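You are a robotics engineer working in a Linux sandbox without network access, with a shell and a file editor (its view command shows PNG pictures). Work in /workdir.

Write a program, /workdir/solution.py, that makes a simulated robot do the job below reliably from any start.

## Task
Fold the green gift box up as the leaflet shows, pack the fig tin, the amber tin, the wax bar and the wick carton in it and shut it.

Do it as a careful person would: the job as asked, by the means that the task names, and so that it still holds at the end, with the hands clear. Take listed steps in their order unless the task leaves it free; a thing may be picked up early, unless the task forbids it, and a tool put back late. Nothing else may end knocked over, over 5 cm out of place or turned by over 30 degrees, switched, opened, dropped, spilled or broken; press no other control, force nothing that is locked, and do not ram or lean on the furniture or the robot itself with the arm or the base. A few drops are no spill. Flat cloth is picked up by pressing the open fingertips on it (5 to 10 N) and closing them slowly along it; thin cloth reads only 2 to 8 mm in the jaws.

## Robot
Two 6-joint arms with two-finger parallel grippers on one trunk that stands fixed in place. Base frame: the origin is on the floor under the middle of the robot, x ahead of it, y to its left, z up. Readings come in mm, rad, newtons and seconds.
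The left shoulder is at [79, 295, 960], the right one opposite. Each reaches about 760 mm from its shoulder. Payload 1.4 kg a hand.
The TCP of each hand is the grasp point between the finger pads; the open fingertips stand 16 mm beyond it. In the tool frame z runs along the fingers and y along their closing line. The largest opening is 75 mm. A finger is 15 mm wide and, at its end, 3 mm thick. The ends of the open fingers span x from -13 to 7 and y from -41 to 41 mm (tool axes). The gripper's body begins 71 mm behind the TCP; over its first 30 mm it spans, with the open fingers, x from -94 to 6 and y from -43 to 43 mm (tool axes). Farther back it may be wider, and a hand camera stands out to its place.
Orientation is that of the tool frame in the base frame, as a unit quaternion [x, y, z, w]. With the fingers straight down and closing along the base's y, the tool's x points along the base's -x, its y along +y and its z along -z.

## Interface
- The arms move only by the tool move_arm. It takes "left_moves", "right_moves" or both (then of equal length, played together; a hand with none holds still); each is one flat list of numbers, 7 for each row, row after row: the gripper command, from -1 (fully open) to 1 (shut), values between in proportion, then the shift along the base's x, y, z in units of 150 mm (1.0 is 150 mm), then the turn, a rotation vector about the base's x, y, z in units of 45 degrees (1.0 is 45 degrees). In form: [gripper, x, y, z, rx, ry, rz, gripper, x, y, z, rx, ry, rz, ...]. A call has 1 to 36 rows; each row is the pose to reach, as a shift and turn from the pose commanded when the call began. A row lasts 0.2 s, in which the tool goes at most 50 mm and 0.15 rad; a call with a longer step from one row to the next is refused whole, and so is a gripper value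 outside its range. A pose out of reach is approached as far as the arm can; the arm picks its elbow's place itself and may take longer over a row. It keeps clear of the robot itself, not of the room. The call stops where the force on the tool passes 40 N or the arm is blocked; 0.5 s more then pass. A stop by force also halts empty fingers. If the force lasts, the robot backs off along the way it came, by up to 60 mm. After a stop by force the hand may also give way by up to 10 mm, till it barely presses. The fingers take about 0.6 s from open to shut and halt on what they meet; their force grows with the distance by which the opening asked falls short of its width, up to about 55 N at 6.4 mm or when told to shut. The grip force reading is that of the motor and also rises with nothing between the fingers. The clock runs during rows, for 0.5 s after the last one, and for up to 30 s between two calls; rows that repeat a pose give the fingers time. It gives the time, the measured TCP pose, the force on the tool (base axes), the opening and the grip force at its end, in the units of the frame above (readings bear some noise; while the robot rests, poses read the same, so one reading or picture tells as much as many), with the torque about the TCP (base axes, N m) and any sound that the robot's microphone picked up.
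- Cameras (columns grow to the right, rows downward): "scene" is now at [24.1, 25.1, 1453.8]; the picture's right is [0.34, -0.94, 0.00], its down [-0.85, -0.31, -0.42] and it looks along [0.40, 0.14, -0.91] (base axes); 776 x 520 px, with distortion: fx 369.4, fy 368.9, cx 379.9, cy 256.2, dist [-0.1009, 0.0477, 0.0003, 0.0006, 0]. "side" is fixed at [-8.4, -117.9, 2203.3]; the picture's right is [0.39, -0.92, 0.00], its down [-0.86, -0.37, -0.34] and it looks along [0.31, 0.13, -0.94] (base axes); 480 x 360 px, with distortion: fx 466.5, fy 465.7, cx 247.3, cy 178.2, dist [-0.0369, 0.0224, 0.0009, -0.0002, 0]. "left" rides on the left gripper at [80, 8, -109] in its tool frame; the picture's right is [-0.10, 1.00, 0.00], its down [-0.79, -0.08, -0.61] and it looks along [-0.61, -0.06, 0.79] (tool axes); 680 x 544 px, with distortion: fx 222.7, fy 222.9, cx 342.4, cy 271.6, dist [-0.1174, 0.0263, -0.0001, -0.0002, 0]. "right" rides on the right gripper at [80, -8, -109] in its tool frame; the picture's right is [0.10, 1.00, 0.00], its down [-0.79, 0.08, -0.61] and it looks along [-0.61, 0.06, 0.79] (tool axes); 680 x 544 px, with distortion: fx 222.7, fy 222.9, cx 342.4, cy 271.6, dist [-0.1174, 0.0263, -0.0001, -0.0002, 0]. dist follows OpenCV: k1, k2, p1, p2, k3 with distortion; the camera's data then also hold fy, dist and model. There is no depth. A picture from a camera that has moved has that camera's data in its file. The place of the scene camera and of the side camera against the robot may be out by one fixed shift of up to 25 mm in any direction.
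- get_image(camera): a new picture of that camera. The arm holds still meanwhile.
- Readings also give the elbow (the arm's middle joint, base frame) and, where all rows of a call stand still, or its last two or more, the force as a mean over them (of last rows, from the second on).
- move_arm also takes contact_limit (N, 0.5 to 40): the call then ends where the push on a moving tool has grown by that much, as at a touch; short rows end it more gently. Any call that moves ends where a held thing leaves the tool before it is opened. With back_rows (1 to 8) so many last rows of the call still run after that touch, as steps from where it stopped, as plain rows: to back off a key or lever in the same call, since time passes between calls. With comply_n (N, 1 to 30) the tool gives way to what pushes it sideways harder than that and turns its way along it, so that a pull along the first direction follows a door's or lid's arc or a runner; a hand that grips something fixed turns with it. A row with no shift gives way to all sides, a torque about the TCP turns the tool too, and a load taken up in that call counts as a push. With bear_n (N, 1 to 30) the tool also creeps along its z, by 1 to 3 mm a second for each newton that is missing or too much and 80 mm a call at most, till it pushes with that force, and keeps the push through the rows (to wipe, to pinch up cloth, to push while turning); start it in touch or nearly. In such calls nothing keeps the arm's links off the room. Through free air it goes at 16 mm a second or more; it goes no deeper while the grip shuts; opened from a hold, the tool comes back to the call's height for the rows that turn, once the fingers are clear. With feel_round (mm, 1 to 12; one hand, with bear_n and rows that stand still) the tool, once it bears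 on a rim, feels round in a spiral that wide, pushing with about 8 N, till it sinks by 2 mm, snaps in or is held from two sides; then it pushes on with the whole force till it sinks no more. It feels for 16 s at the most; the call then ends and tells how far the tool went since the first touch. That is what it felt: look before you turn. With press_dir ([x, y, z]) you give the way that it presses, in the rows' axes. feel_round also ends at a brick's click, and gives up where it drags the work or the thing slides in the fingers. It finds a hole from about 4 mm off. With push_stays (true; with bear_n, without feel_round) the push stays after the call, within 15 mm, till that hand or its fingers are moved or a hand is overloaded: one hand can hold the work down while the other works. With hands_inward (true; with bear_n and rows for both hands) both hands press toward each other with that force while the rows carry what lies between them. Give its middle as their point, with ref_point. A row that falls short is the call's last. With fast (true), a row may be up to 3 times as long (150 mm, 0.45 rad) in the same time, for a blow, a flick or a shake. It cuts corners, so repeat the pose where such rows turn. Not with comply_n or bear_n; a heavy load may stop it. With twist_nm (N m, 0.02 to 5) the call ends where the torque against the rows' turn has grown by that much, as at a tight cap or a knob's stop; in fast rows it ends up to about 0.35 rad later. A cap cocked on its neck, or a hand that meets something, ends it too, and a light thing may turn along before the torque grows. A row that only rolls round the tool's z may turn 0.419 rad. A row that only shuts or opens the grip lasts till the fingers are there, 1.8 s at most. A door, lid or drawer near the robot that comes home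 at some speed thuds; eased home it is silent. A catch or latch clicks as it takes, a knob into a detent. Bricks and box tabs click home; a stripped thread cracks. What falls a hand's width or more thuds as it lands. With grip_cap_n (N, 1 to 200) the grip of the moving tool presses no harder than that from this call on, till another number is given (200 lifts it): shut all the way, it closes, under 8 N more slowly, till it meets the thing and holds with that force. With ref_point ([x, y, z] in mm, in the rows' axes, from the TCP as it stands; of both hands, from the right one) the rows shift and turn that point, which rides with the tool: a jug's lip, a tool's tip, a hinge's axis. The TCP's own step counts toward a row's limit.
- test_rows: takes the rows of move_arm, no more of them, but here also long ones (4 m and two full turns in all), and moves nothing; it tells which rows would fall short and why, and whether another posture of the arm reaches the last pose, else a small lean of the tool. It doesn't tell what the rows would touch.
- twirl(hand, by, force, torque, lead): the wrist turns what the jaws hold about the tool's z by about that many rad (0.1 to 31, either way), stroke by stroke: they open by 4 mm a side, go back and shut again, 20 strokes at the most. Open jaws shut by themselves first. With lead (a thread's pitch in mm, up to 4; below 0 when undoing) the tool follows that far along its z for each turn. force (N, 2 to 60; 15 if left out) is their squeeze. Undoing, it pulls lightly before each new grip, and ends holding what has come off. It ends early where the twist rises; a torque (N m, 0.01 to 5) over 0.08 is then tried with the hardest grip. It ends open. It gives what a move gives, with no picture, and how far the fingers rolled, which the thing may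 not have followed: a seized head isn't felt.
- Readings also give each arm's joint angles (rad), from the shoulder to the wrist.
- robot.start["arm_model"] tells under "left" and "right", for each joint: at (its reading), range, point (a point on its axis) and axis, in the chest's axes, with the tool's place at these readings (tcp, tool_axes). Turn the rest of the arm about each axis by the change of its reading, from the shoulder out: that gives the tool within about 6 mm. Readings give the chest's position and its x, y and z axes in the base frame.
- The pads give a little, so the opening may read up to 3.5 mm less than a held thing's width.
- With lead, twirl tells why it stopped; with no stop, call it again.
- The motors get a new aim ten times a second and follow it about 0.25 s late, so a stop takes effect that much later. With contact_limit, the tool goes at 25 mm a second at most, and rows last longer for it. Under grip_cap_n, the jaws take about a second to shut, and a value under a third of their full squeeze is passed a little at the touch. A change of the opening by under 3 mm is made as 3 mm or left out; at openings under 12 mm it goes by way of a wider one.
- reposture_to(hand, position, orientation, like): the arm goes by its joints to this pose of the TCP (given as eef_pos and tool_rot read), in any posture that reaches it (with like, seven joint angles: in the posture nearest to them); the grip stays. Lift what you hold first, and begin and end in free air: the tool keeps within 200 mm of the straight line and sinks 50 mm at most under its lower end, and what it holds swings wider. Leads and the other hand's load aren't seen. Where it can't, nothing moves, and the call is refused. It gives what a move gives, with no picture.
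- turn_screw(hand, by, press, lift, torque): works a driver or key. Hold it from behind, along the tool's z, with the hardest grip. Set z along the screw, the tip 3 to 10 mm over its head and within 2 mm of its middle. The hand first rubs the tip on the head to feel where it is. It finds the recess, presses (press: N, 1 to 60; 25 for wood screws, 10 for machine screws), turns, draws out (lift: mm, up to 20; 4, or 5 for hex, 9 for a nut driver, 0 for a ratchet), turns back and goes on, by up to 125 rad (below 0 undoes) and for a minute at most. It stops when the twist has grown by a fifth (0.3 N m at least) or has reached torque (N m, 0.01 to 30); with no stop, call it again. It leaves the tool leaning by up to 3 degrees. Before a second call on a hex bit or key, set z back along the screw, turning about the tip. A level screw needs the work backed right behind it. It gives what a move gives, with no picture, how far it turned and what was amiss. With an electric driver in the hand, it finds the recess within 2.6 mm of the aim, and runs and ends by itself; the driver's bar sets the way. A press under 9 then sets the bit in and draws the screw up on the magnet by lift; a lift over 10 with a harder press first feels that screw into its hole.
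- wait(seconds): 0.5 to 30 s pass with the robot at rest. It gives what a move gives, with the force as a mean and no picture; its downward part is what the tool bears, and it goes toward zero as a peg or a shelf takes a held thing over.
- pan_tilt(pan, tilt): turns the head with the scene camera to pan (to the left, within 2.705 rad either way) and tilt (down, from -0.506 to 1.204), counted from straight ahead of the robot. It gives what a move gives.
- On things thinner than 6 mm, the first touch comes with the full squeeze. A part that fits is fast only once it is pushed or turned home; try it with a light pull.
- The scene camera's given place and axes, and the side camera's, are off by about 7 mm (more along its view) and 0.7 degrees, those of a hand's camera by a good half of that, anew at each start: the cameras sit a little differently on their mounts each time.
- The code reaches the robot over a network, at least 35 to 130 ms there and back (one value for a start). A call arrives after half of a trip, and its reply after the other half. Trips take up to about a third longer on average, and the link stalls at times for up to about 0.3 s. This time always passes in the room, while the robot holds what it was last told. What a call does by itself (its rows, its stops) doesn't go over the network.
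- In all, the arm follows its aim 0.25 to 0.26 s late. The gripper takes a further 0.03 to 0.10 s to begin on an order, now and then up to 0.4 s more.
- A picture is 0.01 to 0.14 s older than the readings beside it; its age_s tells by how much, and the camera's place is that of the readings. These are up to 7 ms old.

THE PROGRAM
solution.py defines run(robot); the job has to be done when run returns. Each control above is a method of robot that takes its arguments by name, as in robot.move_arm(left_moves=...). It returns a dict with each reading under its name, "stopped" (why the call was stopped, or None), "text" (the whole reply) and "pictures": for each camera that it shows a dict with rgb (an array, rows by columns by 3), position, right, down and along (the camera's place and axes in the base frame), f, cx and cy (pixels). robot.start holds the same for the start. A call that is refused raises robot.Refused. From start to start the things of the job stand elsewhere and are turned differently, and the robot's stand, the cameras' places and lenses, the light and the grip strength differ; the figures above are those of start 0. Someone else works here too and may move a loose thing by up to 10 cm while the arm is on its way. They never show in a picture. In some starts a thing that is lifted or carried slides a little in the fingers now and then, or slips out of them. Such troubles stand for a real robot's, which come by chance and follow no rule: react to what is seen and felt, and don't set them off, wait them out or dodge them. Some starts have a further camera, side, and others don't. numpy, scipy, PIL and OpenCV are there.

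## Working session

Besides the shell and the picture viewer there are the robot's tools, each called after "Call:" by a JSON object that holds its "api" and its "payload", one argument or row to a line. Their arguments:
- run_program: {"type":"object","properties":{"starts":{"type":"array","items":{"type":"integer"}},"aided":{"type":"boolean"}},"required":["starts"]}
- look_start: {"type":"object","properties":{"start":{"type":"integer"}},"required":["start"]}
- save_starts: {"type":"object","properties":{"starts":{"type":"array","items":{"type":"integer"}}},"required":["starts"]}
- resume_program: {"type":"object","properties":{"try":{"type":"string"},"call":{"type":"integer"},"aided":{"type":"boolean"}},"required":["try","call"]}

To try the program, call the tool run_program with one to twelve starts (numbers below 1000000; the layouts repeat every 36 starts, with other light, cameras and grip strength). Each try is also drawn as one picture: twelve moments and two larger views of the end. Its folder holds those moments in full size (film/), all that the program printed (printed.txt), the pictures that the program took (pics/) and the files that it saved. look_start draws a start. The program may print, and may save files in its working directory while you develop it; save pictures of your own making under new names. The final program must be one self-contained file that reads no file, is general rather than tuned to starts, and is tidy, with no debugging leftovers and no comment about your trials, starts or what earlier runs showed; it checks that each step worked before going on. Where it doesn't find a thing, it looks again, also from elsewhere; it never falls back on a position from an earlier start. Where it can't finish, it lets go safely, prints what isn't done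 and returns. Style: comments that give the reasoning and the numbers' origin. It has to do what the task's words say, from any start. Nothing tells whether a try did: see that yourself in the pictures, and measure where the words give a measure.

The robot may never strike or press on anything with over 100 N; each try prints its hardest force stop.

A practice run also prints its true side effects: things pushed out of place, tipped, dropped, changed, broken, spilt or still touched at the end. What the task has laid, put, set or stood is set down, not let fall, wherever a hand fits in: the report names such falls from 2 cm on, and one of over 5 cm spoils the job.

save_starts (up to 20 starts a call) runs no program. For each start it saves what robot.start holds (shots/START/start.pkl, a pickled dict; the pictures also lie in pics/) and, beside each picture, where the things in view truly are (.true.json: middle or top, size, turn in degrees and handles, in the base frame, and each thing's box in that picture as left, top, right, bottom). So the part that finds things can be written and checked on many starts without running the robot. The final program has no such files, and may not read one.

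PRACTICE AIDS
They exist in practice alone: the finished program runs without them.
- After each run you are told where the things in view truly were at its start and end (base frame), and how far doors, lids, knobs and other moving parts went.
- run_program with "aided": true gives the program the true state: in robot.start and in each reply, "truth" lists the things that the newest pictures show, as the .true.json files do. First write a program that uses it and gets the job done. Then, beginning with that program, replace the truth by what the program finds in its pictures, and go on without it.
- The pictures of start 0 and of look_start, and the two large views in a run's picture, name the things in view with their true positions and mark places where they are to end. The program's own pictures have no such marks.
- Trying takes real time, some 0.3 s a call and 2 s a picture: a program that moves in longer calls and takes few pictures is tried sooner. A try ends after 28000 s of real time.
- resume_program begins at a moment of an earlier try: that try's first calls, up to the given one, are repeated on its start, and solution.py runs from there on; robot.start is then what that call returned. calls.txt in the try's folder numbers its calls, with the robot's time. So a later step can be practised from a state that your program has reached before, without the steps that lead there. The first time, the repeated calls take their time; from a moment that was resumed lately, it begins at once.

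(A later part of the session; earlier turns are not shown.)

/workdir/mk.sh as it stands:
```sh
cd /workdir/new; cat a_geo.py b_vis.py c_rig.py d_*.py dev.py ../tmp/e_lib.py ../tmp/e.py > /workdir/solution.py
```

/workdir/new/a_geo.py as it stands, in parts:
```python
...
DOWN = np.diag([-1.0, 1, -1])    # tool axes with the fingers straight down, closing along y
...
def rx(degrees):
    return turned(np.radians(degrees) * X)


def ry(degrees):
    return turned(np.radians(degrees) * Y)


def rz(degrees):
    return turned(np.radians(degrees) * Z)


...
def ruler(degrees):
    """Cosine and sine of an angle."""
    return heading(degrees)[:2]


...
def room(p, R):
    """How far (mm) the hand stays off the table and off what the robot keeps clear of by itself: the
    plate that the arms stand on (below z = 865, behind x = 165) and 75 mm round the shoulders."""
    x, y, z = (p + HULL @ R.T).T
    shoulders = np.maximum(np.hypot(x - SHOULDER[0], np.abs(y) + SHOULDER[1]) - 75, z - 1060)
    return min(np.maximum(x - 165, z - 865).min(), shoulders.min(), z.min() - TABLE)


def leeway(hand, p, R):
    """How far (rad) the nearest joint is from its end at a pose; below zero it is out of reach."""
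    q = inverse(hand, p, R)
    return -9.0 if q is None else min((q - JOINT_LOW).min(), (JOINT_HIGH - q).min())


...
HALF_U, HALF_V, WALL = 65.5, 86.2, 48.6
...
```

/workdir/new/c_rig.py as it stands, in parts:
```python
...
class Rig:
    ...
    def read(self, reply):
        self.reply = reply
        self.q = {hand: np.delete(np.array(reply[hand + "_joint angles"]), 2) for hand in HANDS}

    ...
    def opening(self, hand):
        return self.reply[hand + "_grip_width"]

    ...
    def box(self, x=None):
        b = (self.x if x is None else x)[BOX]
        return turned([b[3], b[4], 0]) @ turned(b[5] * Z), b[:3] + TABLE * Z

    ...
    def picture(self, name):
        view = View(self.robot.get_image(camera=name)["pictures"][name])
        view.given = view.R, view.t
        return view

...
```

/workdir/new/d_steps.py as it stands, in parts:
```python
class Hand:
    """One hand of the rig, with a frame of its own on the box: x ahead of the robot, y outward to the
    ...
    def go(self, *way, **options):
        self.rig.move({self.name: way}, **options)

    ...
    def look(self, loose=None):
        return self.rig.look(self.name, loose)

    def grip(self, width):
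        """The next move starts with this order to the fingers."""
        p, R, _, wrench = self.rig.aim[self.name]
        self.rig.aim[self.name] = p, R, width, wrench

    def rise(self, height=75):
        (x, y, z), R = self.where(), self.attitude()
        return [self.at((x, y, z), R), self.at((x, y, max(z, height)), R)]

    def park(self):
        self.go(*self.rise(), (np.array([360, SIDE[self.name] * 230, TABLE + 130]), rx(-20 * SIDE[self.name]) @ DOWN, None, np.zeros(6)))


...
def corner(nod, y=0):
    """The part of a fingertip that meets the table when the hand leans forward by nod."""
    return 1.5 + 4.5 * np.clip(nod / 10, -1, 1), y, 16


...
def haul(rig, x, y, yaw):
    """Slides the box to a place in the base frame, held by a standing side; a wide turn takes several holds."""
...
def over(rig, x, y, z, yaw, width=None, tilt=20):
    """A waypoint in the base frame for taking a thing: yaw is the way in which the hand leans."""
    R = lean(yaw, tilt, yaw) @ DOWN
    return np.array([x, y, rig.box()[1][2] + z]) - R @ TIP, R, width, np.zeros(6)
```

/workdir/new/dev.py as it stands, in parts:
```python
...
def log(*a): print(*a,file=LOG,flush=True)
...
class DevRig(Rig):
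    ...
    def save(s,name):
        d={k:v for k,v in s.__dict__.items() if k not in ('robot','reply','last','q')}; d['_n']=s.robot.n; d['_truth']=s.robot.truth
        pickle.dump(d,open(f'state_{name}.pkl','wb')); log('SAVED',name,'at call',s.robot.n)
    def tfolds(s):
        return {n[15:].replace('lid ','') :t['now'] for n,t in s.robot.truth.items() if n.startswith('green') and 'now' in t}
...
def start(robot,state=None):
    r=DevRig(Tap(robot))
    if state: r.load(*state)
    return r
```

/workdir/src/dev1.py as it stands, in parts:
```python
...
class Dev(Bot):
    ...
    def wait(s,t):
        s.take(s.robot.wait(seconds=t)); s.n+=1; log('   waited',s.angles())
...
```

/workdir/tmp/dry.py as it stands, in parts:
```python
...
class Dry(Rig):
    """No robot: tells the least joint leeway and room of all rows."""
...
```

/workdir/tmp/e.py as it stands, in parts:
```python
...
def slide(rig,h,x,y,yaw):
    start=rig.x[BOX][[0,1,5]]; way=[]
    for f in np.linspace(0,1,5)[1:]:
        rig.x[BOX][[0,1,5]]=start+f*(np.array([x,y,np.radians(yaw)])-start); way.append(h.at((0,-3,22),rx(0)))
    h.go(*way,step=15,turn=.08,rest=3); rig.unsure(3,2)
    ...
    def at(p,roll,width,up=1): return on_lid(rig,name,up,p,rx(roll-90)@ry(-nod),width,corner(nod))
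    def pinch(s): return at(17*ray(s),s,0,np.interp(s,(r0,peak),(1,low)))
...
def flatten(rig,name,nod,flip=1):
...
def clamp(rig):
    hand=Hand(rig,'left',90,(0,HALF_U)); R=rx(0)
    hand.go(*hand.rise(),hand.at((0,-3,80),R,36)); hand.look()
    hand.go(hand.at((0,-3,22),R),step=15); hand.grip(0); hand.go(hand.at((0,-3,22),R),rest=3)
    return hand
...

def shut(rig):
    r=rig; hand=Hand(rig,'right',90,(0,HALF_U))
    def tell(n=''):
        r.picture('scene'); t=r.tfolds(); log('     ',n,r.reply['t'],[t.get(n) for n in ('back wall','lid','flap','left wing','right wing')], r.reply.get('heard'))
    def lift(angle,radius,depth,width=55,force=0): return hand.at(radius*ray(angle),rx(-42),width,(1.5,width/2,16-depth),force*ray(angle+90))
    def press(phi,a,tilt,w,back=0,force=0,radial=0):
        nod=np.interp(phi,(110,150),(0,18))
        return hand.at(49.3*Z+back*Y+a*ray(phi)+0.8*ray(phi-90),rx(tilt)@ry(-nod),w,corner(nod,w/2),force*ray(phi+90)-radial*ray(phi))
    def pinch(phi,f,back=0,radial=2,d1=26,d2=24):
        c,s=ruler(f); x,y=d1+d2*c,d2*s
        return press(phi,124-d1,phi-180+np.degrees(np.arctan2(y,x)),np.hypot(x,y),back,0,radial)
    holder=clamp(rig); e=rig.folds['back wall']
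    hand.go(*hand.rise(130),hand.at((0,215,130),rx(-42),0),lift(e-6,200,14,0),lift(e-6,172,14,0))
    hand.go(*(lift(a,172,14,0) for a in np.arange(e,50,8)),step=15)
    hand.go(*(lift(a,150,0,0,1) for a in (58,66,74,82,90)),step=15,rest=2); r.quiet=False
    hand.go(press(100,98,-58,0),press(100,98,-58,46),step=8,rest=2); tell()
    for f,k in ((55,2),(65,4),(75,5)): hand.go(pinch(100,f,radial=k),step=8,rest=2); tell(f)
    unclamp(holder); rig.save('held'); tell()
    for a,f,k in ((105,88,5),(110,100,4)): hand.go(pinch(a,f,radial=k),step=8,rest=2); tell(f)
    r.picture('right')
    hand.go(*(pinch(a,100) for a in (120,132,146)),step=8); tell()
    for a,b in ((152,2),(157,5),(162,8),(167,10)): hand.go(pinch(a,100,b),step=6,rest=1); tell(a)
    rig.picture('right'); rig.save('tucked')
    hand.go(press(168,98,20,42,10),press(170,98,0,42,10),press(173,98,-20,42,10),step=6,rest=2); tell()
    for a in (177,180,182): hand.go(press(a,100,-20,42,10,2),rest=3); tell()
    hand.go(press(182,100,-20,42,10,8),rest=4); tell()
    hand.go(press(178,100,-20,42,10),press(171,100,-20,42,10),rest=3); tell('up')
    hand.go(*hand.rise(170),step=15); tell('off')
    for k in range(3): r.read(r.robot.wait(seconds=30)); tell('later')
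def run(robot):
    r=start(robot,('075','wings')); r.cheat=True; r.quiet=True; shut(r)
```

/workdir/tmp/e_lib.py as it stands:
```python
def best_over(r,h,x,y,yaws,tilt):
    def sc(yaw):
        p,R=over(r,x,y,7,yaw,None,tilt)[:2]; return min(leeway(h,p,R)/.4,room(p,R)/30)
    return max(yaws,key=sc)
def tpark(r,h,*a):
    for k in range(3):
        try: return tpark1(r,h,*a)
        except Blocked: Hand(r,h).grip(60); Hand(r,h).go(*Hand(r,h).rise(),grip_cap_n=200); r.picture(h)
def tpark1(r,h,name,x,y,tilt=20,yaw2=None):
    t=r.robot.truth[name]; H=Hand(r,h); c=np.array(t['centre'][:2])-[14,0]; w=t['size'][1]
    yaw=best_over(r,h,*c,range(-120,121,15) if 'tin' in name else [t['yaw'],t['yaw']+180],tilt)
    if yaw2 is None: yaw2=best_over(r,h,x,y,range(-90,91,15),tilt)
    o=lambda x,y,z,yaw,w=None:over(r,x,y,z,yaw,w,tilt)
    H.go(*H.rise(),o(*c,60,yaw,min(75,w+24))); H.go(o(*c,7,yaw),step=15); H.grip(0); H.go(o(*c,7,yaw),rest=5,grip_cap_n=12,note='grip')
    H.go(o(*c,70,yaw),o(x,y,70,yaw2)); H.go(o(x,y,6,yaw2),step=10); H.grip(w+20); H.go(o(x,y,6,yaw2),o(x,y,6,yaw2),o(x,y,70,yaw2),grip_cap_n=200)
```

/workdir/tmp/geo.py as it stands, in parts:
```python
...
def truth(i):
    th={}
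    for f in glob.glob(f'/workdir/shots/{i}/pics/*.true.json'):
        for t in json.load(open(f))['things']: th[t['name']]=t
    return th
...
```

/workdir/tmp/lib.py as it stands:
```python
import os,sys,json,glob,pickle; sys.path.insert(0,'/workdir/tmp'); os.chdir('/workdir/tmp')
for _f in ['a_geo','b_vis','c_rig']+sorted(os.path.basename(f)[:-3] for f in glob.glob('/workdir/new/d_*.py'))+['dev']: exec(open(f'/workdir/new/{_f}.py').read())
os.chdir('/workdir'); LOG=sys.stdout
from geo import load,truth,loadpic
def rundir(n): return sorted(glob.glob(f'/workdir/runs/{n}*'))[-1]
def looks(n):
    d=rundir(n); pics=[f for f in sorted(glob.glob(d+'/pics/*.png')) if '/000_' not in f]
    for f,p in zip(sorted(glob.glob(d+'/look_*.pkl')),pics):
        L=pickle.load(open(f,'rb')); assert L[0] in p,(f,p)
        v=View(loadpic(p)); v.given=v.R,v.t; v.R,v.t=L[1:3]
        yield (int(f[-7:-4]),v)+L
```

```bash
cd /workdir; cat tmp/dry.py; cat D; cat > tmp/s2.py <<'E'
import sys; sys.path.insert(0,'/workdir/tmp')
from dry import *
def ray(a): return rx(a)@Y
for x,y,yaw in ((370,25,-88),(340,-40,-88),(340,-80,-88),(320,-60,-88),(340,-40,-75),(340,-40,-60),(340,0,-60),(340,0,-75)):
  for nod in (0,15):
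    r=Dry(x,y,yaw); hand=Hand(r,'right',90,(0,HALF_U)); L=Hand(r,'left',90,(0,HALF_U))
    def press(phi,a,tilt,w): return hand.at(49.3*Z+a*ray(phi),rx(tilt)@ry(-nod),w,corner(nod,w/2))
    ps=[hand.at(172*ray(20),rx(-42),0),press(100,98,-58,46)]+[press(a,98,a-130,30) for a in (110,140,155,168)]
    print(x,y,yaw,nod,['%.2f/%.0f'%(leeway('right',*p[:2]),room(*p[:2])) for p in ps],'L %.2f'%leeway('left',*L.at((0,-3,22),rx(0))[:2]),'%.2f'%leeway('left',*L.at((0,-3,80),rx(0))[:2]))
E
python3 tmp/s2.py
```

```text
exec(open("/workdir/tmp/lib.py").read())
class Dry(Rig):
    """No robot: tells the least joint leeway and room of all rows."""
    def __init__(s,x,y,yaw,**folds):
        s.x=np.zeros(36); s.P=np.eye(36); s.x[BOX]=x,y,0,0,0,np.radians(yaw); s.folds={**dict.fromkeys(FOLDS,13.),**{k.replace('_',' '):v for k,v in folds.items()}}
        s.aim={h:(np.array([360,SIDE[h]*230,870.]),rx(-20*SIDE[h])@DOWN,75,np.zeros(6)) for h in HANDS}; s.clear()
    def clear(s): s.m=9; s.rm=999; s.worst=None; s.k=0
    def pose(s,h,x=None): return s.aim[h][:2]
    def look(s,*a,**k): return True
    def picture(s,*a): pass
    def save(s,*a): pass
    def move(s,ways,step=30,turn=.11,**k):
        s.k+=1
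        for h,rows in s.sample(ways,40,.3).items():
            for p,R,*_ in rows:
                m=leeway(h,p,R)
                if m<s.m:
                    q=inverse(h,p,R); s.m=m; s.worst='%d%s%s'%(s.k,h[0],'x' if q is None else np.minimum(q-JOINT_LOW,JOINT_HIGH-q).argmin()+1)
                s.rm=min(s.rm,room(p,R))
            if rows: s.aim[h]=rows[-1]
def tab(name,f,poses,**folds):
    out=[]
    for p in poses:
        r=Dry(*p,**folds); f(r); out.append('%5.2f/%-3d %-5s'%(r.m,r.rm,r.worst))
    print('%-16s'%name,*out)
#!/usr/bin/env python3
exec(open("/workdir/tmp/dry.py").read())
class D2(Dry):
    def move(s,ways,**k):
        m,rm=s.m,s.rm; s.m,s.rm=9,999; Dry.move(s,ways,**k)
        if s.m<.1 or s.rm<5: print('move',s.k,'leeway %.2f'%s.m,s.worst,'room %.0f'%s.rm)
        s.m,s.rm=min(m,s.m),min(rm,s.rm)
    def settle(s,*a): pass
    def jump(s,h,w): s.aim[h]=(*w[:2],*s.aim[h][2:])
    reply={}
    def tfolds(s): return {}
    def angles(s): return ''
    def opening(s,h): return s.aim[h][2]
    def force(s,h): return np.zeros(3)
def start(robot,state):
    global RIG
    RIG=r=D2(0,0,0); d=pickle.load(open(sorted(glob.glob(f'/workdir/runs/{state[0]}*/state_{state[1]}.pkl'))[0],'rb'))
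    r.x,r.aim,r.folds=d['x'],d['aim'],d['folds']; r.robot=type('o',(),{'truth':d['_truth']}); return r
def log(*a): pass
exec(open('tmp/e_lib.py').read()); exec(open('tmp/e.py').read())
try: run(None)
finally: print('dry: moves',RIG.k,'leeway %.2f room %.0f'%(RIG.m,RIG.rm))
370 25 -88 0 ['0.81/78', '0.60/117', '0.58/118', '-9.00/109', '-9.00/107', '-9.00/86'] L 0.77 0.59
370 25 -88 15 ['0.81/78', '0.79/88', '0.91/93', '0.26/88', '-9.00/79', '-9.00/78'] L 0.77 0.59
340 -40 -88 0 ['0.67/78', '0.55/87', '0.66/118', '0.24/90', '-0.14/78', '-9.00/76'] L 0.74 0.56
340 -40 -88 15 ['0.67/78', '0.67/66', '0.96/93', '0.52/64', '0.21/53', '-0.23/48'] L 0.74 0.56
340 -80 -88 0 ['0.55/78', '0.53/87', '0.65/118', '0.34/90', '0.08/78', '-0.30/76'] L 0.65 0.48
340 -80 -88 15 ['0.55/78', '0.60/66', '0.96/93', '0.61/64', '0.36/53', '0.09/48'] L 0.65 0.48
320 -60 -88 0 ['0.64/72', '0.54/80', '0.69/118', '0.33/90', '0.05/58', '-9.00/56'] L 0.74 0.56
320 -60 -88 15 ['0.64/72', '0.61/66', '0.96/93', '0.58/64', '0.31/37', '0.01/28'] L 0.74 0.56
340 -40 -75 0 ['0.36/78', '0.52/118', '0.54/118', '0.28/90', '0.03/58', '-9.00/47'] L 0.78 0.60
340 -40 -75 15 ['0.36/78', '0.55/94', '0.89/93', '0.62/64', '0.40/40', '0.15/23'] L 0.78 0.60
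340 -40 -60 0 ['-0.14/78', '0.10/153', '0.39/132', '0.35/90', '0.23/51', '0.05/30'] L 0.80 0.64
340 -40 -60 15 ['-0.14/78', '0.50/124', '0.78/108', '0.73/64', '0.63/29', '0.48/11'] L 0.80 0.64
340 0 -60 0 ['-0.06/78', '0.20/153', '0.37/132', '0.23/90', '0.02/51', '-9.00/30'] L 0.88 0.69
340 0 -60 15 ['-0.06/78', '0.51/124', '0.78/108', '0.64/64', '0.49/29', '0.30/11'] L 0.88 0.69
340 0 -75 0 ['0.46/78', '0.53/118', '0.53/118', '0.15/90', '-9.00/58', '-9.00/47'] L 0.85 0.66
340 0 -75 15 ['0.46/78', '0.60/94', '0.89/93', '0.52/64', '0.23/40', '-9.00/23'] L 0.85 0.66
```

```bash
cd /workdir; python3 - <<'E'
s=open('/workdir/tmp/e.py').read()
s=s.replace("holder=clamp(rig); e=rig.folds['back wall']","hand.go(*hand.rise(130),hand.at((0,260,130),rx(-30),0)); holder=clamp(rig); slide(rig,holder,345,-50,-72); hand.go(hand.at((0,240,130),rx(-42)@ry(-10),0)); hand.look({'back wall':4,'lid':3}); e=rig.folds['back wall']")
s=s.replace("hand.go(*hand.rise(130),hand.at((0,215,130),rx(-42),0),lift(","hand.go(lift(")
s=s.replace("radius*ray(angle),rx(-42),width","radius*ray(angle),rx(-42)@ry(-10),width")
s=s.replace("nod=np.interp(phi,(110,150),(0,18))","nod=np.interp(phi,(110,150),(10,18))")
s=s.replace("((105,88,5),(110,100,4))","((105,88,5),(108,100,5),(110,114,4))")
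s=s.replace("hand.go(*(pinch(a,100) for a in (120,132,146)),step=8); tell()","for a in (120,132,146): hand.go(pinch(a,114,radial=np.interp(a,(120,146),(2,0))),step=8); tell(a)")
s=s.replace("hand.go(pinch(a,100,b),step=6,rest=1)","hand.go(pinch(a,114,b/2,0),step=6,rest=1)")
open('/workdir/tmp/e.py','w').write(s)
E
sh mk.sh; ./D
```

```text
move 6 leeway 0.00 6r4 room 147
dry: moves 10 leeway 0.00 room 51Traceback (most recent call last):
  File "/workdir/./D", line 21, in <module>
    try: run(None)
         ~~~^^^^^^
  File "<string>", line 70, in run
  File "<string>", line 55, in shut
  File "<string>", line 43, in tell
KeyError: 't'
```

Call:
{"api": "resume_program", "payload": {
  "try": "075_start13",
  "call": 306,
  "aided": true
}}

```text
start 13: the program ran to its end; ended at 742 s after 65 calls; force stops 0; side effects: none; picture: runs/077_start13/film.png
truly, at the start (base frame, mm): green gift box middle [398.0, -27.0, 741.0], turned -88.0 degrees; fig tin middle [269.0, -210.0, 749.0], turned -6.0 degrees; green gift box inside top [400.0, -27.0, 742.0], turned -88.0 degrees; amber tin middle [400.0, -235.0, 749.0], turned 120.0 degrees; wax bar middle [327.0, 194.0, 749.0], turned -88.0 degrees; wick carton middle [246.0, 240.0, 749.0], turned -96.0 degrees; green gift box right side middle [403.0, -138.0, 741.0], turned to -0.0 degrees (shut 90.0, open 0.0); green gift box right front ear middle [311.0, -141.0, 741.0], turned to -0.0 degrees (shut 90.0, open 0.0); green gift box left side middle [394.0, 83.0, 741.0], turned to -0.0 degrees (shut 90.0, open 0.0); green gift box left front ear middle [302.0, 80.0, 741.0], turned to -0.0 degrees (shut 90.0, open 0.0); green gift box right back ear middle [492.0, -134.0, 741.0],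 turned to 0.0 degrees (shut 90.0, open 0.0); green gift box front wall middle [308.0, -31.0, 741.0], turned to -0.0 degrees (shut 90.0, open 0.0); green gift box left back ear middle [483.0, 87.0, 741.0], turned to 0.0 degrees (shut 90.0, open 0.0); green gift box wall top middle [281.0, -32.0, 741.0], turned to -0.0 degrees (shut 90.0, open 0.0); green gift box inner wall middle [254.0, -33.0, 741.0], turned to -0.0 degrees (shut 90.0, open 0.0); green gift box back wall middle [488.0, -24.0, 741.0], turned to -0.0 degrees (shut 90.0, open 0.0)
truly, at the end (base frame, mm): green gift box middle [267.0, 299.0, 755.0], turned -167.0 degrees; fig tin middle [578.0, -306.0, 749.0], turned -156.0 degrees; green gift box inside top [267.0, 298.0, 756.0], turned -167.0 degrees; amber tin middle [639.0, -252.0, 749.0], turned 136.0 degrees; wax bar middle [344.0, 374.0, 749.0], turned 90.0 degrees; wick carton middle [284.0, 451.0, 749.0], turned -106.0 degrees; green gift box left lid wing middle [380.0, 170.0, 811.0], turned to 95.2 degrees (shut 90.0, open 0.0); green gift box left back ear middle [340.0, 248.0, 766.0], turned to 89.7 degrees (shut 90.0, open 0.0); green gift box left side middle [352.0, 314.0, 779.0], turned to 89.2 degrees (shut 90.0, open 0.0); green gift box lid middle [303.0, 144.0, 795.0], turned to 12.8 degrees (shut 90.0, open 0.0); green gift box lid flap middle [314.0, 95.0, 850.0], turned to 53.4 degrees (shut 90.0, open 0.0); green gift box back wall middle [286.0, 215.0, 750.0], turned to 34.0 degrees (shut 90.0, open 0.0); green gift box wall top middle [255.0, 350.0, 815.0], turned to 88.6 degrees (shut 90.0, open 0.0); green gift box right back ear middle [224.0, 221.0, 765.0], turned to 89.9 degrees (shut 90.0, open 0.0); green gift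 box inner wall middle [255.0, 351.0, 791.0], turned to 90.6 degrees (shut 90.0, open 0.0); green gift box right lid wing middle [223.0, 133.0, 811.0], turned to 96.7 degrees (shut 90.0, open 0.0)
truly, parts that move: green gift box right side turns from 90 (shut) to 0 (open) degrees: -0 at the start, -0 to 91.5 on the way, 91.5 at the end; green gift box right front ear turns from 90 (shut) to 0 (open) degrees: -0 at the start, -0 to 89.6 on the way, 89.6 at the end; green gift box left side turns from 90 (shut) to 0 (open) degrees: -0 at the start, -0 to 89.2 on the way, 89.2 at the end; green gift box left front ear turns from 90 (shut) to 0 (open) degrees: -0 at the start, -0 to -0 on the way, -0 at the end; green gift box right back ear turns from 90 (shut) to 0 (open) degrees: 0 at the start, 0 to 90.2 on the way, 89.9 at the end; green gift box front wall turns from 90 (shut) to 0 (open) degrees: -0 at the start, -0 to 90 on the way, 89.4 at the end; green gift box left back ear turns from 90 (shut) to 0 (open) degrees: 0 at the start, 0 to 90 on the way, 89.7 at the end; green gift box wall top turns from 90 (shut) to 0 (open) degrees: -0 at the start, -0 to 89.6 on the way, 88.6 at the end
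```

```bash
cd /workdir; ./L 0 150
```

```text
   look 309 left  173/240 moved [1.3 0.8 0.0] box [371 25] -88.3 off [-11.5 1.1 -1.2] 0.7 
LIMIT right 0.0
   look 314 right  367/524 moved [1.0 2.5 1.6] box [345 -49] -72.0 off [-11.3 -2.4 -1.1] -0.0 bw=20~1(21) l=1~1(-0)
318  r [38 4 166] is [56 8 153] F [8 1 -2] w45.4 g0 ['the left forearm leant on something, up to 12 N'] bw=89 f=48 iw=91 l=8 rw=97 BOX[356 -43 741 -74
       613.4 [89.3, 8.5, 47.7, 95.3, 96.7] None
320  r [37 4 164] is [56 9 154] F [8 1 1] w45.4 g0 ['the left forearm leant on something, up to 9 N'] f=46 l=10
      55 614.6 [88.7, 9.9, 46.0, 95.3, 96.7] None
322  r [36 4 162] is [54 9 155] F [8 2 3] w42.4 g0 ['the left forearm leant on something, up to 10 N'] bw=84 f=41 l=17
      65 615.8 [84.3, 16.8, 41.3, 95.3, 96.7] None
324  r [36 4 160] is [50 9 151] F [5 1 1] w39.1 g0 ['the left forearm leant on something, up to 9 N'] bw=72 f=22 l=36
      75 617.0 [72.3, 36.4, 22.1, 95.3, 96.7] None
326  l [-63 -0 22] is [-66 1 21] F [0 1 1] w24.1 g0 ['the left forearm leant on something, up to 5 N'] bw=77 l=33 BOX[354 -43 741 -77 0]
327  l [-106 -0 80] is [-105 2 80] F [4 1 -0] w24.1 g0  bw=80 f=41 l=29
328  l [-256 98 116] is [-257 97 114] F [-2 -3 -1] w24.1 g0  
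SAVED held at call 328
       622.8 [80.5, 28.4, 41.3, 95.3, 96.7] None
330  r [26 4 155] is [33 -2 138] F [1 2 -1] w36.3 g0  bw=42 l=14 BOX[327 109 741 -83 0]
      88 624.2 [41.7, 14.3, 41.4, 95.3, 96.7] None
332  r [22 4 150] is [29 -4 132] F [0 -1 -2] w33.2 g0  
      100 625.6 [41.7, 14.3, 41.4, 95.3, 96.7] None
334  r [20 4 146] is [27 -2 134] F [1 -4 -0] w26.2 g0  
      114 627.0 [41.8, 14.3, 41.4, 95.3, 96.7] None
337  r [4 4 137] is [11 1 129] F [2 -3 0] w26.2 g0  f=46 BOX[321 126 741 -81 0]
      120 628.5 [40.5, 14.5, 46.4, 95.3, 96.7] None
339  r [-13 4 122] is [-8 2 118] F [2 -4 -0] w26.2 g0  f=58 l=16 BOX[314 144 741 -79 0]
      132 630.2 [42.4, 15.8, 58.3, 95.3, 96.7] None
341  r [-29 4 101] is [-27 2 100] F [6 -5 0] w26.2 g0  bw=35 f=70 BOX[296 197 741 -78 0]
      146 631.8 [35.1, 14.9, 69.6, 95.3, 96.7] None
343  r [-33 4 91] is [-32 3 90] F [1 -1 0] w26.2 g0  f=67 BOX[285 230 749 -77 7]
      152 633.2 [34.4, 14.5, 66.7, 95.3, 96.7] None
345  r [-34 4 83] is [-34 3 81] F [3 -3 0] w26.2 g0  f=62 l=14 BOX[277 254 757 -77 14]
      157 634.5 [34.3, 14.1, 62.3, 95.3, 96.7] None
347  r [-35 4 74] is [-36 3 72] F [5 -3 -0] w26.2 g0  f=61 BOX[274 271 764 -77 20]
      162 635.7 [34.2, 14.0, 60.7, 95.3, 96.7] None
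349  r [-36 4 64] is [-37 3 63] F [4 -3 2] w26.2 g0  f=59 BOX[271 284 769 -77 26]
      167 636.9 [34.2, 13.9, 59.2, 95.3, 96.7] None
SAVED tucked at call 351
352  r [-41 4 71] is [-40 2 67] F [-2 4 -1] w42.2 g0  f=53 BOX[267 299 755 -77 12]
       639.8 [34.0, 12.8, 53.4, 95.2, 96.7] None
354  r [-44 4 64] is [-42 0 58] F [1 0 2] w42.2 g0  
       641.2 [34.0, 12.8, 53.4, 95.2, 96.7] None
356  r [-44 4 59] is [-41 -2 51] F [1 -2 2] w42.2 g0  
       642.7 [34.0, 12.8, 53.4, 95.2, 96.7] None
358  r [-44 4 55] is [-41 -3 46] F [0 -0 2] w42.2 g0  
       644.1 [34.0, 12.8, 53.4, 95.2, 96.7] None
360  r [-44 4 55] is [-32 -16 31] F [0 -1 2] w42.2 g0  
       645.7 [34.0, 12.8, 53.4, 95.2, 96.7] None
362  r [-42 4 74] is [-41 3 71] F [-0 -1 -2] w42.2 g0  
      up 647.6 [34.0, 12.8, 53.4, 95.2, 96.7] None
364  r [-41 3 170] is [-38 2 167] F [-0 -3 -2] w42.2 g0  
      off 650.0 [34.0, 12.8, 53.4, 95.2, 96.7] None
      later 680.6 [34.0, 12.8, 53.4, 95.2, 96.7] None
      later 711.2 [34.0, 12.8, 53.4, 95.2, 96.7] None
      later 741.8 [34.0, 12.8, 53.4, 95.2, 96.7] None
```

```bash
cd /workdir; cp tmp/e.py tmp/e_077.py; python3 - <<'E'
s=open('/workdir/tmp/e.py').read()
s=s[:s.index('def run')]+'''
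SEATS={'fig tin':(-23,-45),'amber tin':(30,-45),'wax bar':(3,51.5),'wick carton':(3,6.5)}
def tpack(r,h,name,tilt=20):
    H=Hand(r,h); r.picture('scene'); t=r.robot.truth[name]; c=np.array(t['centre'][:2])-[12,0]; w=t['size'][1]
    yaw=best_over(r,h,*c,range(-120,121,15) if 'tin' in name else [t['yaw'],t['yaw']+180],tilt)
    o=lambda x,y,z,yaw,w=None:over(r,x,y,z,yaw,w,tilt)
    H.go(*H.rise(130),o(*c,130,yaw,min(75,w+24)),o(*c,50,yaw)); H.go(o(*c,7,yaw),step=15); H.grip(0); H.go(o(*c,7,yaw),rest=5,grip_cap_n=12,note='grip')
    def seat(z,width=None):
        B,origin=r.box(); x,y,_=origin+B@(*SEATS[name],0)
        return o(x,y,z,np.degrees(r.x[35])+(180 if h=='right' else 0),width)
    H.go(o(*c,130,yaw),seat(130),seat(75),carrying=True); H.look({'back wall':3})
    H.go(seat(30),step=15); H.go(seat(7),step=8,note='down'); H.grip(r.opening(h)+6); H.go(seat(7),rest=3,grip_cap_n=200,note='open'); H.go(seat(75),step=15); r.picture(h)
    b=r.robot.truth['green gift box']; t=r.robot.truth[name]; log(name,(np.array(t['centre'])-b['centre'])@rz(b['yaw']+90),SEATS[name],t['yaw']-b['yaw'],t['tilt'])
def run(robot):
    r=start(robot,('075','wings')); r.cheat=True; r.quiet=True
    tpack(r,'right','fig tin'); tpack(r,'right','amber tin'); H=Hand(r,'right'); H.go(*H.rise(130),(np.array([380,-260,900.]),rx(20)@DOWN,None,np.zeros(6)))
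    tpack(r,'left','wax bar'); tpack(r,'left','wick carton'); Hand(r,'left').park(); r.picture('scene'); r.save('packed')
'''
open('/workdir/tmp/e.py','w').write(s)
E
sh mk.sh; ./D
```

```text
move 9 leeway -9.00 9rx room 110
move 12 leeway -9.00 12rx room 102
dry: moves 34 leeway -9.00 room 47
```

```bash
cd /workdir; python3 - <<'E'
s=open('/workdir/tmp/e.py').read()
s=s.replace("H.go(*H.rise(130),o(*c,130,yaw,min(75,w+24)),o(*c,50,yaw))","via=(520,-220) if h=='right' else c; H.go(*H.rise(130),o(*via,130,yaw,min(75,w+24)),o(*c,50,yaw))")
s=s.replace("H.go(o(*c,130,yaw),seat(130)","H.go(o(*c,50,yaw),o(*via,130,yaw),seat(130)")
open('/workdir/tmp/e.py','w').write(s)
E
sh mk.sh; ./D
```

```text
dry: moves 34 leeway 0.48 room 47
```

Call:
{"api": "resume_program", "payload": {
  "try": "075_start13",
  "call": 306,
  "aided": true
}}

```text
start 13: the program ran to its end; ended at 690 s after 47 calls; force stops 0; side effects: none; picture: runs/078_start13/film.png
truly, at the start (base frame, mm): green gift box middle [398.0, -27.0, 741.0], turned -88.0 degrees; fig tin middle [269.0, -210.0, 749.0], turned -6.0 degrees; green gift box inside top [400.0, -27.0, 742.0], turned -88.0 degrees; amber tin middle [400.0, -235.0, 749.0], turned 120.0 degrees; wax bar middle [327.0, 194.0, 749.0], turned -88.0 degrees; wick carton middle [246.0, 240.0, 749.0], turned -96.0 degrees; green gift box right side middle [403.0, -138.0, 741.0], turned to -0.0 degrees (shut 90.0, open 0.0); green gift box right front ear middle [311.0, -141.0, 741.0], turned to -0.0 degrees (shut 90.0, open 0.0); green gift box left side middle [394.0, 83.0, 741.0], turned to -0.0 degrees (shut 90.0, open 0.0); green gift box left front ear middle [302.0, 80.0, 741.0], turned to -0.0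 degrees (shut 90.0, open 0.0); green gift box right back ear middle [492.0, -134.0, 741.0], turned to 0.0 degrees (shut 90.0, open 0.0); green gift box front wall middle [308.0, -31.0, 741.0], turned to -0.0 degrees (shut 90.0, open 0.0); green gift box left back ear middle [483.0, 87.0, 741.0], turned to 0.0 degrees (shut 90.0, open 0.0); green gift box wall top middle [281.0, -32.0, 741.0], turned to -0.0 degrees (shut 90.0, open 0.0); green gift box inner wall middle [254.0, -33.0, 741.0], turned to -0.0 degrees (shut 90.0, open 0.0); green gift box back wall middle [488.0, -24.0, 741.0], turned to -0.0 degrees (shut 90.0, open 0.0)
truly, at the end (base frame, mm): green gift box middle [383.0, 24.0, 741.0], turned -179.0 degrees; fig tin middle [337.0, 48.0, 752.0], turned -46.0 degrees; green gift box inside top [383.0, 23.0, 742.0], turned -179.0 degrees; amber tin middle [338.0, -1.0, 752.0], turned -133.0 degrees; wax bar middle [428.0, 23.0, 751.0], turned -89.0 degrees; wick carton middle [386.0, 23.0, 751.0], turned 91.0 degrees; green gift box lid flap middle [386.0, -207.0, 821.0], turned to 54.7 degrees (shut 90.0, open 0.0); green gift box wall top middle [382.0, 87.0, 790.0], turned to 89.4 degrees (shut 90.0, open 0.0); green gift box lid middle [385.0, -144.0, 780.0], turned to -0.6 degrees (shut 90.0, open 0.0); green gift box front wall middle [382.0, 90.0, 766.0], turned to 89.4 degrees (shut 90.0, open 0.0); green gift box left lid wing middle [466.0, -140.0, 798.0], turned to 95.3 degrees (shut 90.0, open 0.0); green gift box right lid wing middle [305.0, -142.0, 798.0], turned to 96.7 degrees (shut 90.0, open 0.0); green gift box inner wall middle [382.0, 84.0, 766.0], turned to 89.7 degrees (shut 90.0, open 0.0); green gift box right front ear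 middle [325.0, 86.0, 765.0], turned to 89.6 degrees (shut 90.0, open 0.0); green gift box right side middle [296.0, 23.0, 766.0], turned to 89.9 degrees (shut 90.0, open 0.0); green gift box back wall middle [384.0, -64.0, 750.0], turned to 21.0 degrees (shut 90.0, open 0.0)
truly, parts that move: green gift box right side turns from 90 (shut) to 0 (open) degrees: -0 at the start, -0 to 91.5 on the way, 89.9 at the end; green gift box right front ear turns from 90 (shut) to 0 (open) degrees: -0 at the start, -0 to 89.6 on the way, 89.6 at the end; green gift box left side turns from 90 (shut) to 0 (open) degrees: -0 at the start, -0 to 89.2 on the way, 89.1 at the end; green gift box left front ear turns from 90 (shut) to 0 (open) degrees: -0 at the start, -0 to 89.6 on the way, 89.6 at the end; green gift box right back ear turns from 90 (shut) to 0 (open) degrees: 0 at the start, 0 to 90.2 on the way, 90.2 at the end; green gift box front wall turns from 90 (shut) to 0 (open) degrees: -0 at the start, -0 to 89.4 on the way, 89.4 at the end; green gift box left back ear turns from 90 (shut) to 0 (open) degrees: 0 at the start, 0 to 90 on the way, 90 at the end; green gift box wall top turns from 90 (shut) to 0 (open) degrees: -0 at the start, -0 to 89.4 on the way, 89.4 at the end
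```

```bash
cd /workdir; ./L 0 150
```

```text
310 grip r [336 185 7] is [338 183 5] F [-0 -2 2] w48.3 g15  rw=97
   look 312 right  119/224 moved [1.5 0.9 -1.2] box [372 24] -88.3 off [-11.5 0.4 -1.3] 0.7 bw=21~3(21)
314 down r [-23 -45 7] is [-23 -47 12] F [0 -2 6] w48.1 g14  BOX[382 24 741 -88 0]
315 open r [-23 -45 7] is [-25 -46 10] F [0 -0 3] w54.1 g0  BOX[380 25 741 -88 0]
fig tin [-25 -44 11] (-23, -45) 133.0 0
321 grip r [284 247 7] is [287 247 1] F [-0 3 2] w48.3 g16  
   look 323 right  119/256 moved [0.3 2.1 -0.2] box [371 25] -88.2 off [-7.8 -0.5 -1.2] -0.2 bw=23~0(21)
325 down r [30 -45 7] is [29 -48 5] F [1 1 2] w48.3 g14  
326 open r [30 -45 7] is [29 -47 5] F [-1 1 2] w54.1 g0  rs=90 BOX[377 24 741 -89 0]
amber tin [24 -43 11] (30, -45) 46.0 0
333 grip l [-351 -28 7] is [-351 -31 3] F [0 -1 1] w35.5 g12  
   look 335 left  146/353 moved [-1.1 4.1 1.6] box [371 25] -88.2 off [-6.0 0.5 -1.1] 0.8 bw=21~1(21)
337 down l [3 52 7] is [2 50 8] F [-0 -1 2] w35.5 g12  
338 open l [3 52 7] is [2 49 8] F [-1 -1 2] w41.6 g0  BOX[383 24 741 -89 0]
wax bar [2 45 10] (3, 51.5) 90.0 0
344 grip l [-429 -86 7] is [-430 -88 4] F [0 -0 2] w29.3 g15  
   look 346 left  161/335 moved [0.4 -1.9 -0.7] box [371 25] -88.2 off [-11.9 0.6 -1.1] 0.8 bw=21~2(21)
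348 down l [3 7 7] is [2 6 9] F [-0 0 3] w29.1 g14  
349 open l [3 7 7] is [3 6 9] F [0 0 2] w35.1 g0  
wick carton [1 3 10] (3, 6.5) 270.0 0
SAVED packed at call 353
```

```bash
cd /workdir; cp tmp/e.py tmp/e_pack.py; python3 - <<'E'
s=open('/workdir/tmp/e_070.py').read()
s=s[:s.rindex('def shut')]
s+='''
def shut(rig):
    r=rig; hand=Hand(rig,'right',90,(0,HALF_U))
    def tell(n=''):
        r.picture('scene'); t=r.tfolds(); log('     ',n,[t.get(n) for n in ('back wall','lid','flap','left wing','right wing')], r.reply.get('heard') or '')
    def lift(angle,radius,depth,force=0): return hand.at(radius*ray(angle),rx(-42)@ry(-10),0,(1.5,0,16-depth),force*ray(angle+90))
    def press(phi,a,tilt,w,back=0,force=0,radial=0):
        nod=np.interp(phi,(110,150),(10,20))
        return hand.at(49.3*Z+back*Y+a*ray(phi)+0.8*ray(phi-90),rx(tilt)@ry(-nod),w,corner(nod,w/2),force*ray(phi+90)-radial*ray(phi))
    def pinch(phi,f,back=0,radial=2,d1=36,d2=23):
        c,s=ruler(f); x,y=d1+d2*c,d2*s
        return press(phi,124-d1,min(18,phi-180+np.degrees(np.arctan2(y,x))),np.hypot(x,y),back,0,radial)
    hand.go(*hand.rise(130),hand.at((0,240,130),rx(-42)@ry(-10),0)); hand.look({'back wall':4,'lid':3}); e=rig.folds['back wall']
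    hand.go(lift(e-6,200,14),lift(e-6,172,14))
    hand.go(*(lift(a,172,14) for a in np.arange(e,50,8)),step=15); r.quiet=False
    hand.go(*(lift(a,150,0,.5) for a in (58,66,74,82,90)),step=15,rest=2); tell()
    hand.go(press(100,88,-60,0),press(100,88,-60,54),step=8,rest=2); tell()
    for a,f,k in ((100,55,2),(102,75,3),(108,92,4),(112,105,3)): hand.go(pinch(a,f,radial=k),step=8,rest=2); tell(f)
    for a in (125,138,148): hand.go(pinch(a,105,radial=1),step=8); tell(a)
    for a,b in ((154,2),(159,4),(163,6),(168,8)): hand.go(pinch(a,105,b,1),step=6,rest=1); tell(a)
    rig.picture('right'); rig.save('tucked')
    hand.go(press(169,88,10,48,8),press(171,88,0,48,8),press(174,88,-20,48,8),step=6,rest=2); tell()
    for a in (178,182): hand.go(press(a,90,-20,48,8,2),rest=3); tell()
    hand.go(press(182,90,-20,48,8,6),rest=4); tell()
    hand.go(press(178,90,-20,48,8),press(171,90,-20,48,8),rest=3); tell('up')
    hand.go(*hand.rise(170),step=15); r.picture('right'); tell('off')
    for k in range(3): r.read(r.robot.wait(seconds=30)); tell('later')
def run(robot):
    r=start(robot,('078','packed')); r.cheat=True; r.quiet=True; shut(r)
'''
open('/workdir/tmp/e.py','w').write(s)
E
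sed -i "s/r.robot=type('o',(),{'truth':d\['_truth'\]})/r.robot=type('o',(),{'truth':d['_truth'],'wait':lambda **k:0}); r.read=lambda x:0/" D; sh mk.sh; ./D
```

```text
dry: moves 22 leeway 0.24 room 52
```

Call:
{"api": "resume_program", "payload": {
  "try": "078_start13",
  "call": 353,
  "aided": true
}}

```text
start 13: the program ran to its end; ended at 821 s after 50 calls; force stops 0; side effects: gift flap is still touched; picture: runs/079_start13/film.png
truly, at the start (base frame, mm): green gift box middle [398.0, -27.0, 741.0], turned -88.0 degrees; fig tin middle [269.0, -210.0, 749.0], turned -6.0 degrees; green gift box inside top [400.0, -27.0, 742.0], turned -88.0 degrees; amber tin middle [400.0, -235.0, 749.0], turned 120.0 degrees; wax bar middle [327.0, 194.0, 749.0], turned -88.0 degrees; wick carton middle [246.0, 240.0, 749.0], turned -96.0 degrees; green gift box right side middle [403.0, -138.0, 741.0], turned to -0.0 degrees (shut 90.0, open 0.0); green gift box right front ear middle [311.0, -141.0, 741.0], turned to -0.0 degrees (shut 90.0, open 0.0); green gift box left side middle [394.0, 83.0, 741.0], turned to -0.0 degrees (shut 90.0, open 0.0); green gift box left front ear middle [302.0, 80.0, 741.0], turned to -0.0 degrees (shut 90.0, open 0.0); green gift box right back ear middle [492.0, -134.0, 741.0], turned to 0.0 degrees (shut 90.0, open 0.0); green gift box front wall middle [308.0, -31.0, 741.0], turned to -0.0 degrees (shut 90.0, open 0.0); green gift box left back ear middle [483.0, 87.0, 741.0], turned to 0.0 degrees (shut 90.0, open 0.0); green gift box wall top middle [281.0, -32.0, 741.0], turned to -0.0 degrees (shut 90.0, open 0.0); green gift box inner wall middle [254.0, -33.0, 741.0], turned to -0.0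 degrees (shut 90.0, open 0.0); green gift box back wall middle [488.0, -24.0, 741.0], turned to -0.0 degrees (shut 90.0, open 0.0)
truly, at the end (base frame, mm): green gift box middle [386.0, 17.0, 741.0], turned -176.0 degrees; fig tin middle [340.0, 44.0, 752.0], turned -47.0 degrees; green gift box inside top [387.0, 15.0, 742.0], turned -176.0 degrees; amber tin middle [346.0, -8.0, 752.0], turned -130.0 degrees; wax bar middle [435.0, 15.0, 751.0], turned -89.0 degrees; wick carton middle [390.0, 15.0, 751.0], turned 92.0 degrees; green gift box lid flap middle [385.0, 30.0, 893.0], turned to 26.7 degrees (shut 90.0, open 0.0); green gift box lid middle [389.0, -25.0, 836.0], turned to 55.2 degrees (shut 90.0, open 0.0); green gift box wall top middle [382.0, 80.0, 790.0], turned to 89.3 degrees (shut 90.0, open 0.0); green gift box right lid wing middle [308.0, -15.0, 827.0], turned to 96.4 degrees (shut 90.0, open 0.0); green gift box left lid wing middle [469.0, -3.0, 827.0], turned to 94.3 degrees (shut 90.0, open 0.0); green gift box inner wall middle [382.0, 76.0, 766.0], turned to 89.9 degrees (shut 90.0, open 0.0); green gift box front wall middle [382.0, 82.0, 766.0], turned to 89.4 degrees (shut 90.0, open 0.0); green gift box right side middle [301.0, 10.0, 766.0], turned to 91.0 degrees (shut 90.0, open 0.0); green gift box left side middle [473.0, 23.0, 766.0], turned to 89.2 degrees (shut 90.0, open 0.0); green gift box back wall middle [392.0, -56.0, 765.0], turned to 72.9 degrees (shut 90.0, open 0.0)
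truly, parts that move: green gift box right side turns from 90 (shut) to 0 (open) degrees: -0 at the start, -0 to 91.5 on the way, 91 at the end; green gift box right front ear turns from 90 (shut) to 0 (open) degrees: -0 at the start, -0 to 89.6 on the way, 89.6 at the end; green gift box left side turns from 90 (shut) to 0 (open) degrees: -0 at the start, -0 to 89.2 on the way, 89.2 at the end; green gift box left front ear turns from 90 (shut) to 0 (open) degrees: -0 at the start, -0 to -0 on the way, -0 at the end; green gift box right back ear turns from 90 (shut) to 0 (open) degrees: 0 at the start, 0 to 90.2 on the way, 90.2 at the end; green gift box front wall turns from 90 (shut) to 0 (open) degrees: -0 at the start, -0 to 89.4 on the way, 89.4 at the end; green gift box left back ear turns from 90 (shut) to 0 (open) degrees: 0 at the start, 0 to 90 on the way, 90 at the end; green gift box wall top turns from 90 (shut) to 0 (open) degrees: -0 at the start, -0 to 89.4 on the way, 89.3 at the end
```

```bash
cd /workdir; ./L 0 150
```

```text
   look 355 right  332/525 moved [-1.3 -1.9 1.2] box [371 24] -88.0 off [-11.2 -0.9 -1.2] -1.0 bw=19~1(21) l=1~1(-0)
358  r [66 -0 150] is [67 -3 146] F [2 -4 0] w0.0 g41  bw=85 l=7 BOX[382 25 741 -87 0]
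       [85.0, 7.4, 54.7, 95.3, 96.7] 
360  r [38 4 160] is [40 3 155] F [1 0 -3] w54.1 g0  bw=90 BOX[383 34 741 -85 0]
       [90.4, 8.6, 54.7, 95.3, 96.7] 
362  r [38 4 159] is [40 3 153] F [1 -2 1] w54.1 g0  f=59
      55 [90.5, 8.7, 59.4, 95.3, 96.7] 
364  r [33 4 154] is [33 4 153] F [0 -1 1] w47.9 g1  f=74 l=12
      75 [90.5, 11.7, 74.4, 95.3, 96.7] 
366  r [23 4 147] is [20 3 146] F [1 -4 3] w42.8 g2  f=88 l=20
      92 [90.5, 19.6, 88.1, 95.3, 96.7] 
368  r [18 4 142] is [12 3 146] F [2 -4 3] w37.2 g1  f=94 l=23
      105 [90.5, 23.3, 94.4, 95.3, 96.7] 
370  r [-2 4 129] is [-12 3 134] F [1 -2 2] w37.2 g1  f=86 l=38
      125 [90.4, 37.9, 86.3, 95.3, 96.7] 
372  r [-18 4 112] is [-25 2 117] F [3 -3 1] w37.2 g0  bw=82 f=80 l=59
      138 [82.1, 59.3, 80.0, 95.0, 96.7] 
374  r [-27 4 97] is [-38 2 98] F [2 -3 1] w37.2 g1  bw=85 l=69
      148 [84.6, 68.7, 79.7, 94.3, 96.7] 
376  r [-30 4 87] is [-34 4 85] F [4 -3 0] w37.2 g0  f=72 l=75 BOX[386 19 741 -86 0]
      154 [85.7, 75.2, 71.9, 94.3, 96.6] 
378  r [-31 4 78] is [-35 4 77] F [4 -4 0] w37.2 g1  bw=86 l=79
      159 [86.2, 79.2, 71.8, 94.3, 96.6] 
380  r [-31 4 71] is [-36 4 72] F [5 -3 0] w37.2 g0  f=66 l=82 BOX[386 17 741 -86 0]
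      163 [86.6, 81.9, 66.3, 94.3, 96.5] 
382  r [-31 4 64] is [-39 4 65] F [-4 2 4] w37.2 g0  f=53 l=86
      168 [86.9, 85.5, 53.4, 94.3, 96.4] 
SAVED tucked at call 384
385  r [-36 4 69] is [-39 4 72] F [-4 3 1] w48.1 g0  f=43
       [86.9, 85.0, 43.1, 94.3, 96.4] 
387  r [-38 4 63] is [-41 2 68] F [1 0 7] w48.1 g0  f=31
       [86.9, 86.3, 31.1, 94.3, 96.4] 
389  r [-38 4 57] is [-40 1 65] F [3 -2 9] w48.1 g0  f=22 l=87
       [86.9, 87.0, 21.7, 94.3, 96.4] 
391  r [-38 4 57] is [-40 2 64] F [1 -1 12] w47.9 g0  f=2 l=89
       [86.9, 88.9, 2.3, 94.3, 96.4] 
393  r [-37 4 74] is [-38 2 69] F [-0 0 -2] w48.3 g0  f=23 l=87
      up [86.9, 87.3, 22.9, 94.3, 96.4] 
395  r [-38 2 170] is [-37 -1 165] F [1 -0 -2] w48.3 g0  f=25 l=55
      off [75.1, 55.2, 25.3, 94.3, 96.4] 
      later [74.1, 55.2, 25.8, 94.3, 96.4] 
      later [73.4, 55.2, 26.2, 94.3, 96.4] 
      later [72.9, 55.2, 26.7, 94.3, 96.4] 
```

```bash
cd /workdir; cp tmp/e.py tmp/e_079.py; python3 - <<'E'
s=open('/workdir/tmp/e_pack.py').read()
a=s.index('def shut'); a=s.rindex('def shut'); b=s.index('SEATS=')
s=s[:a]+s[b:s.index('def run')]
s=s.replace("np.degrees(r.x[35])+(180 if h=='right' else 0)","np.degrees(r.x[35])").replace("(-23,-45)","(-23,-42)").replace("(30,-45)","(30,-42)").replace("(3,51.5)","(3,49)").replace("(3,6.5)","(3,6.5)")
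s+='''def run(robot):
    r=start(robot,('060','bent')); r.cheat=True; r.quiet=True
    h=Hand(r,'left',90,(0,HALF_U)); h.grip(36); h.go(h.at((0,-3,22),rx(0)),h.at((0,-3,22),rx(0)),h.at((0,-3,80),rx(0))); h.park()
    for k in range(2):
        flatten(r,'flap',15)
        if r.folds['flap']>92: break
    r.save('flap'); H=Hand(r,'right'); H.go(*H.rise(130),(np.array([380,-260,900.]),rx(20)@DOWN,None,np.zeros(6)))
    haul(r,330,0,0); r.save('hauled')
    tpack(r,'right','fig tin'); tpack(r,'right','amber tin'); Hand(r,'right').park()
    tpack(r,'left','wax bar'); tpack(r,'left','wick carton'); Hand(r,'left').park(); r.picture('scene'); r.save('packed'); log(r.tfolds())
'''
open('/workdir/tmp/e.py','w').write(s)
E
sh mk.sh; ./D
```

```text
dry: moves 66 leeway 0.48 room 6
```

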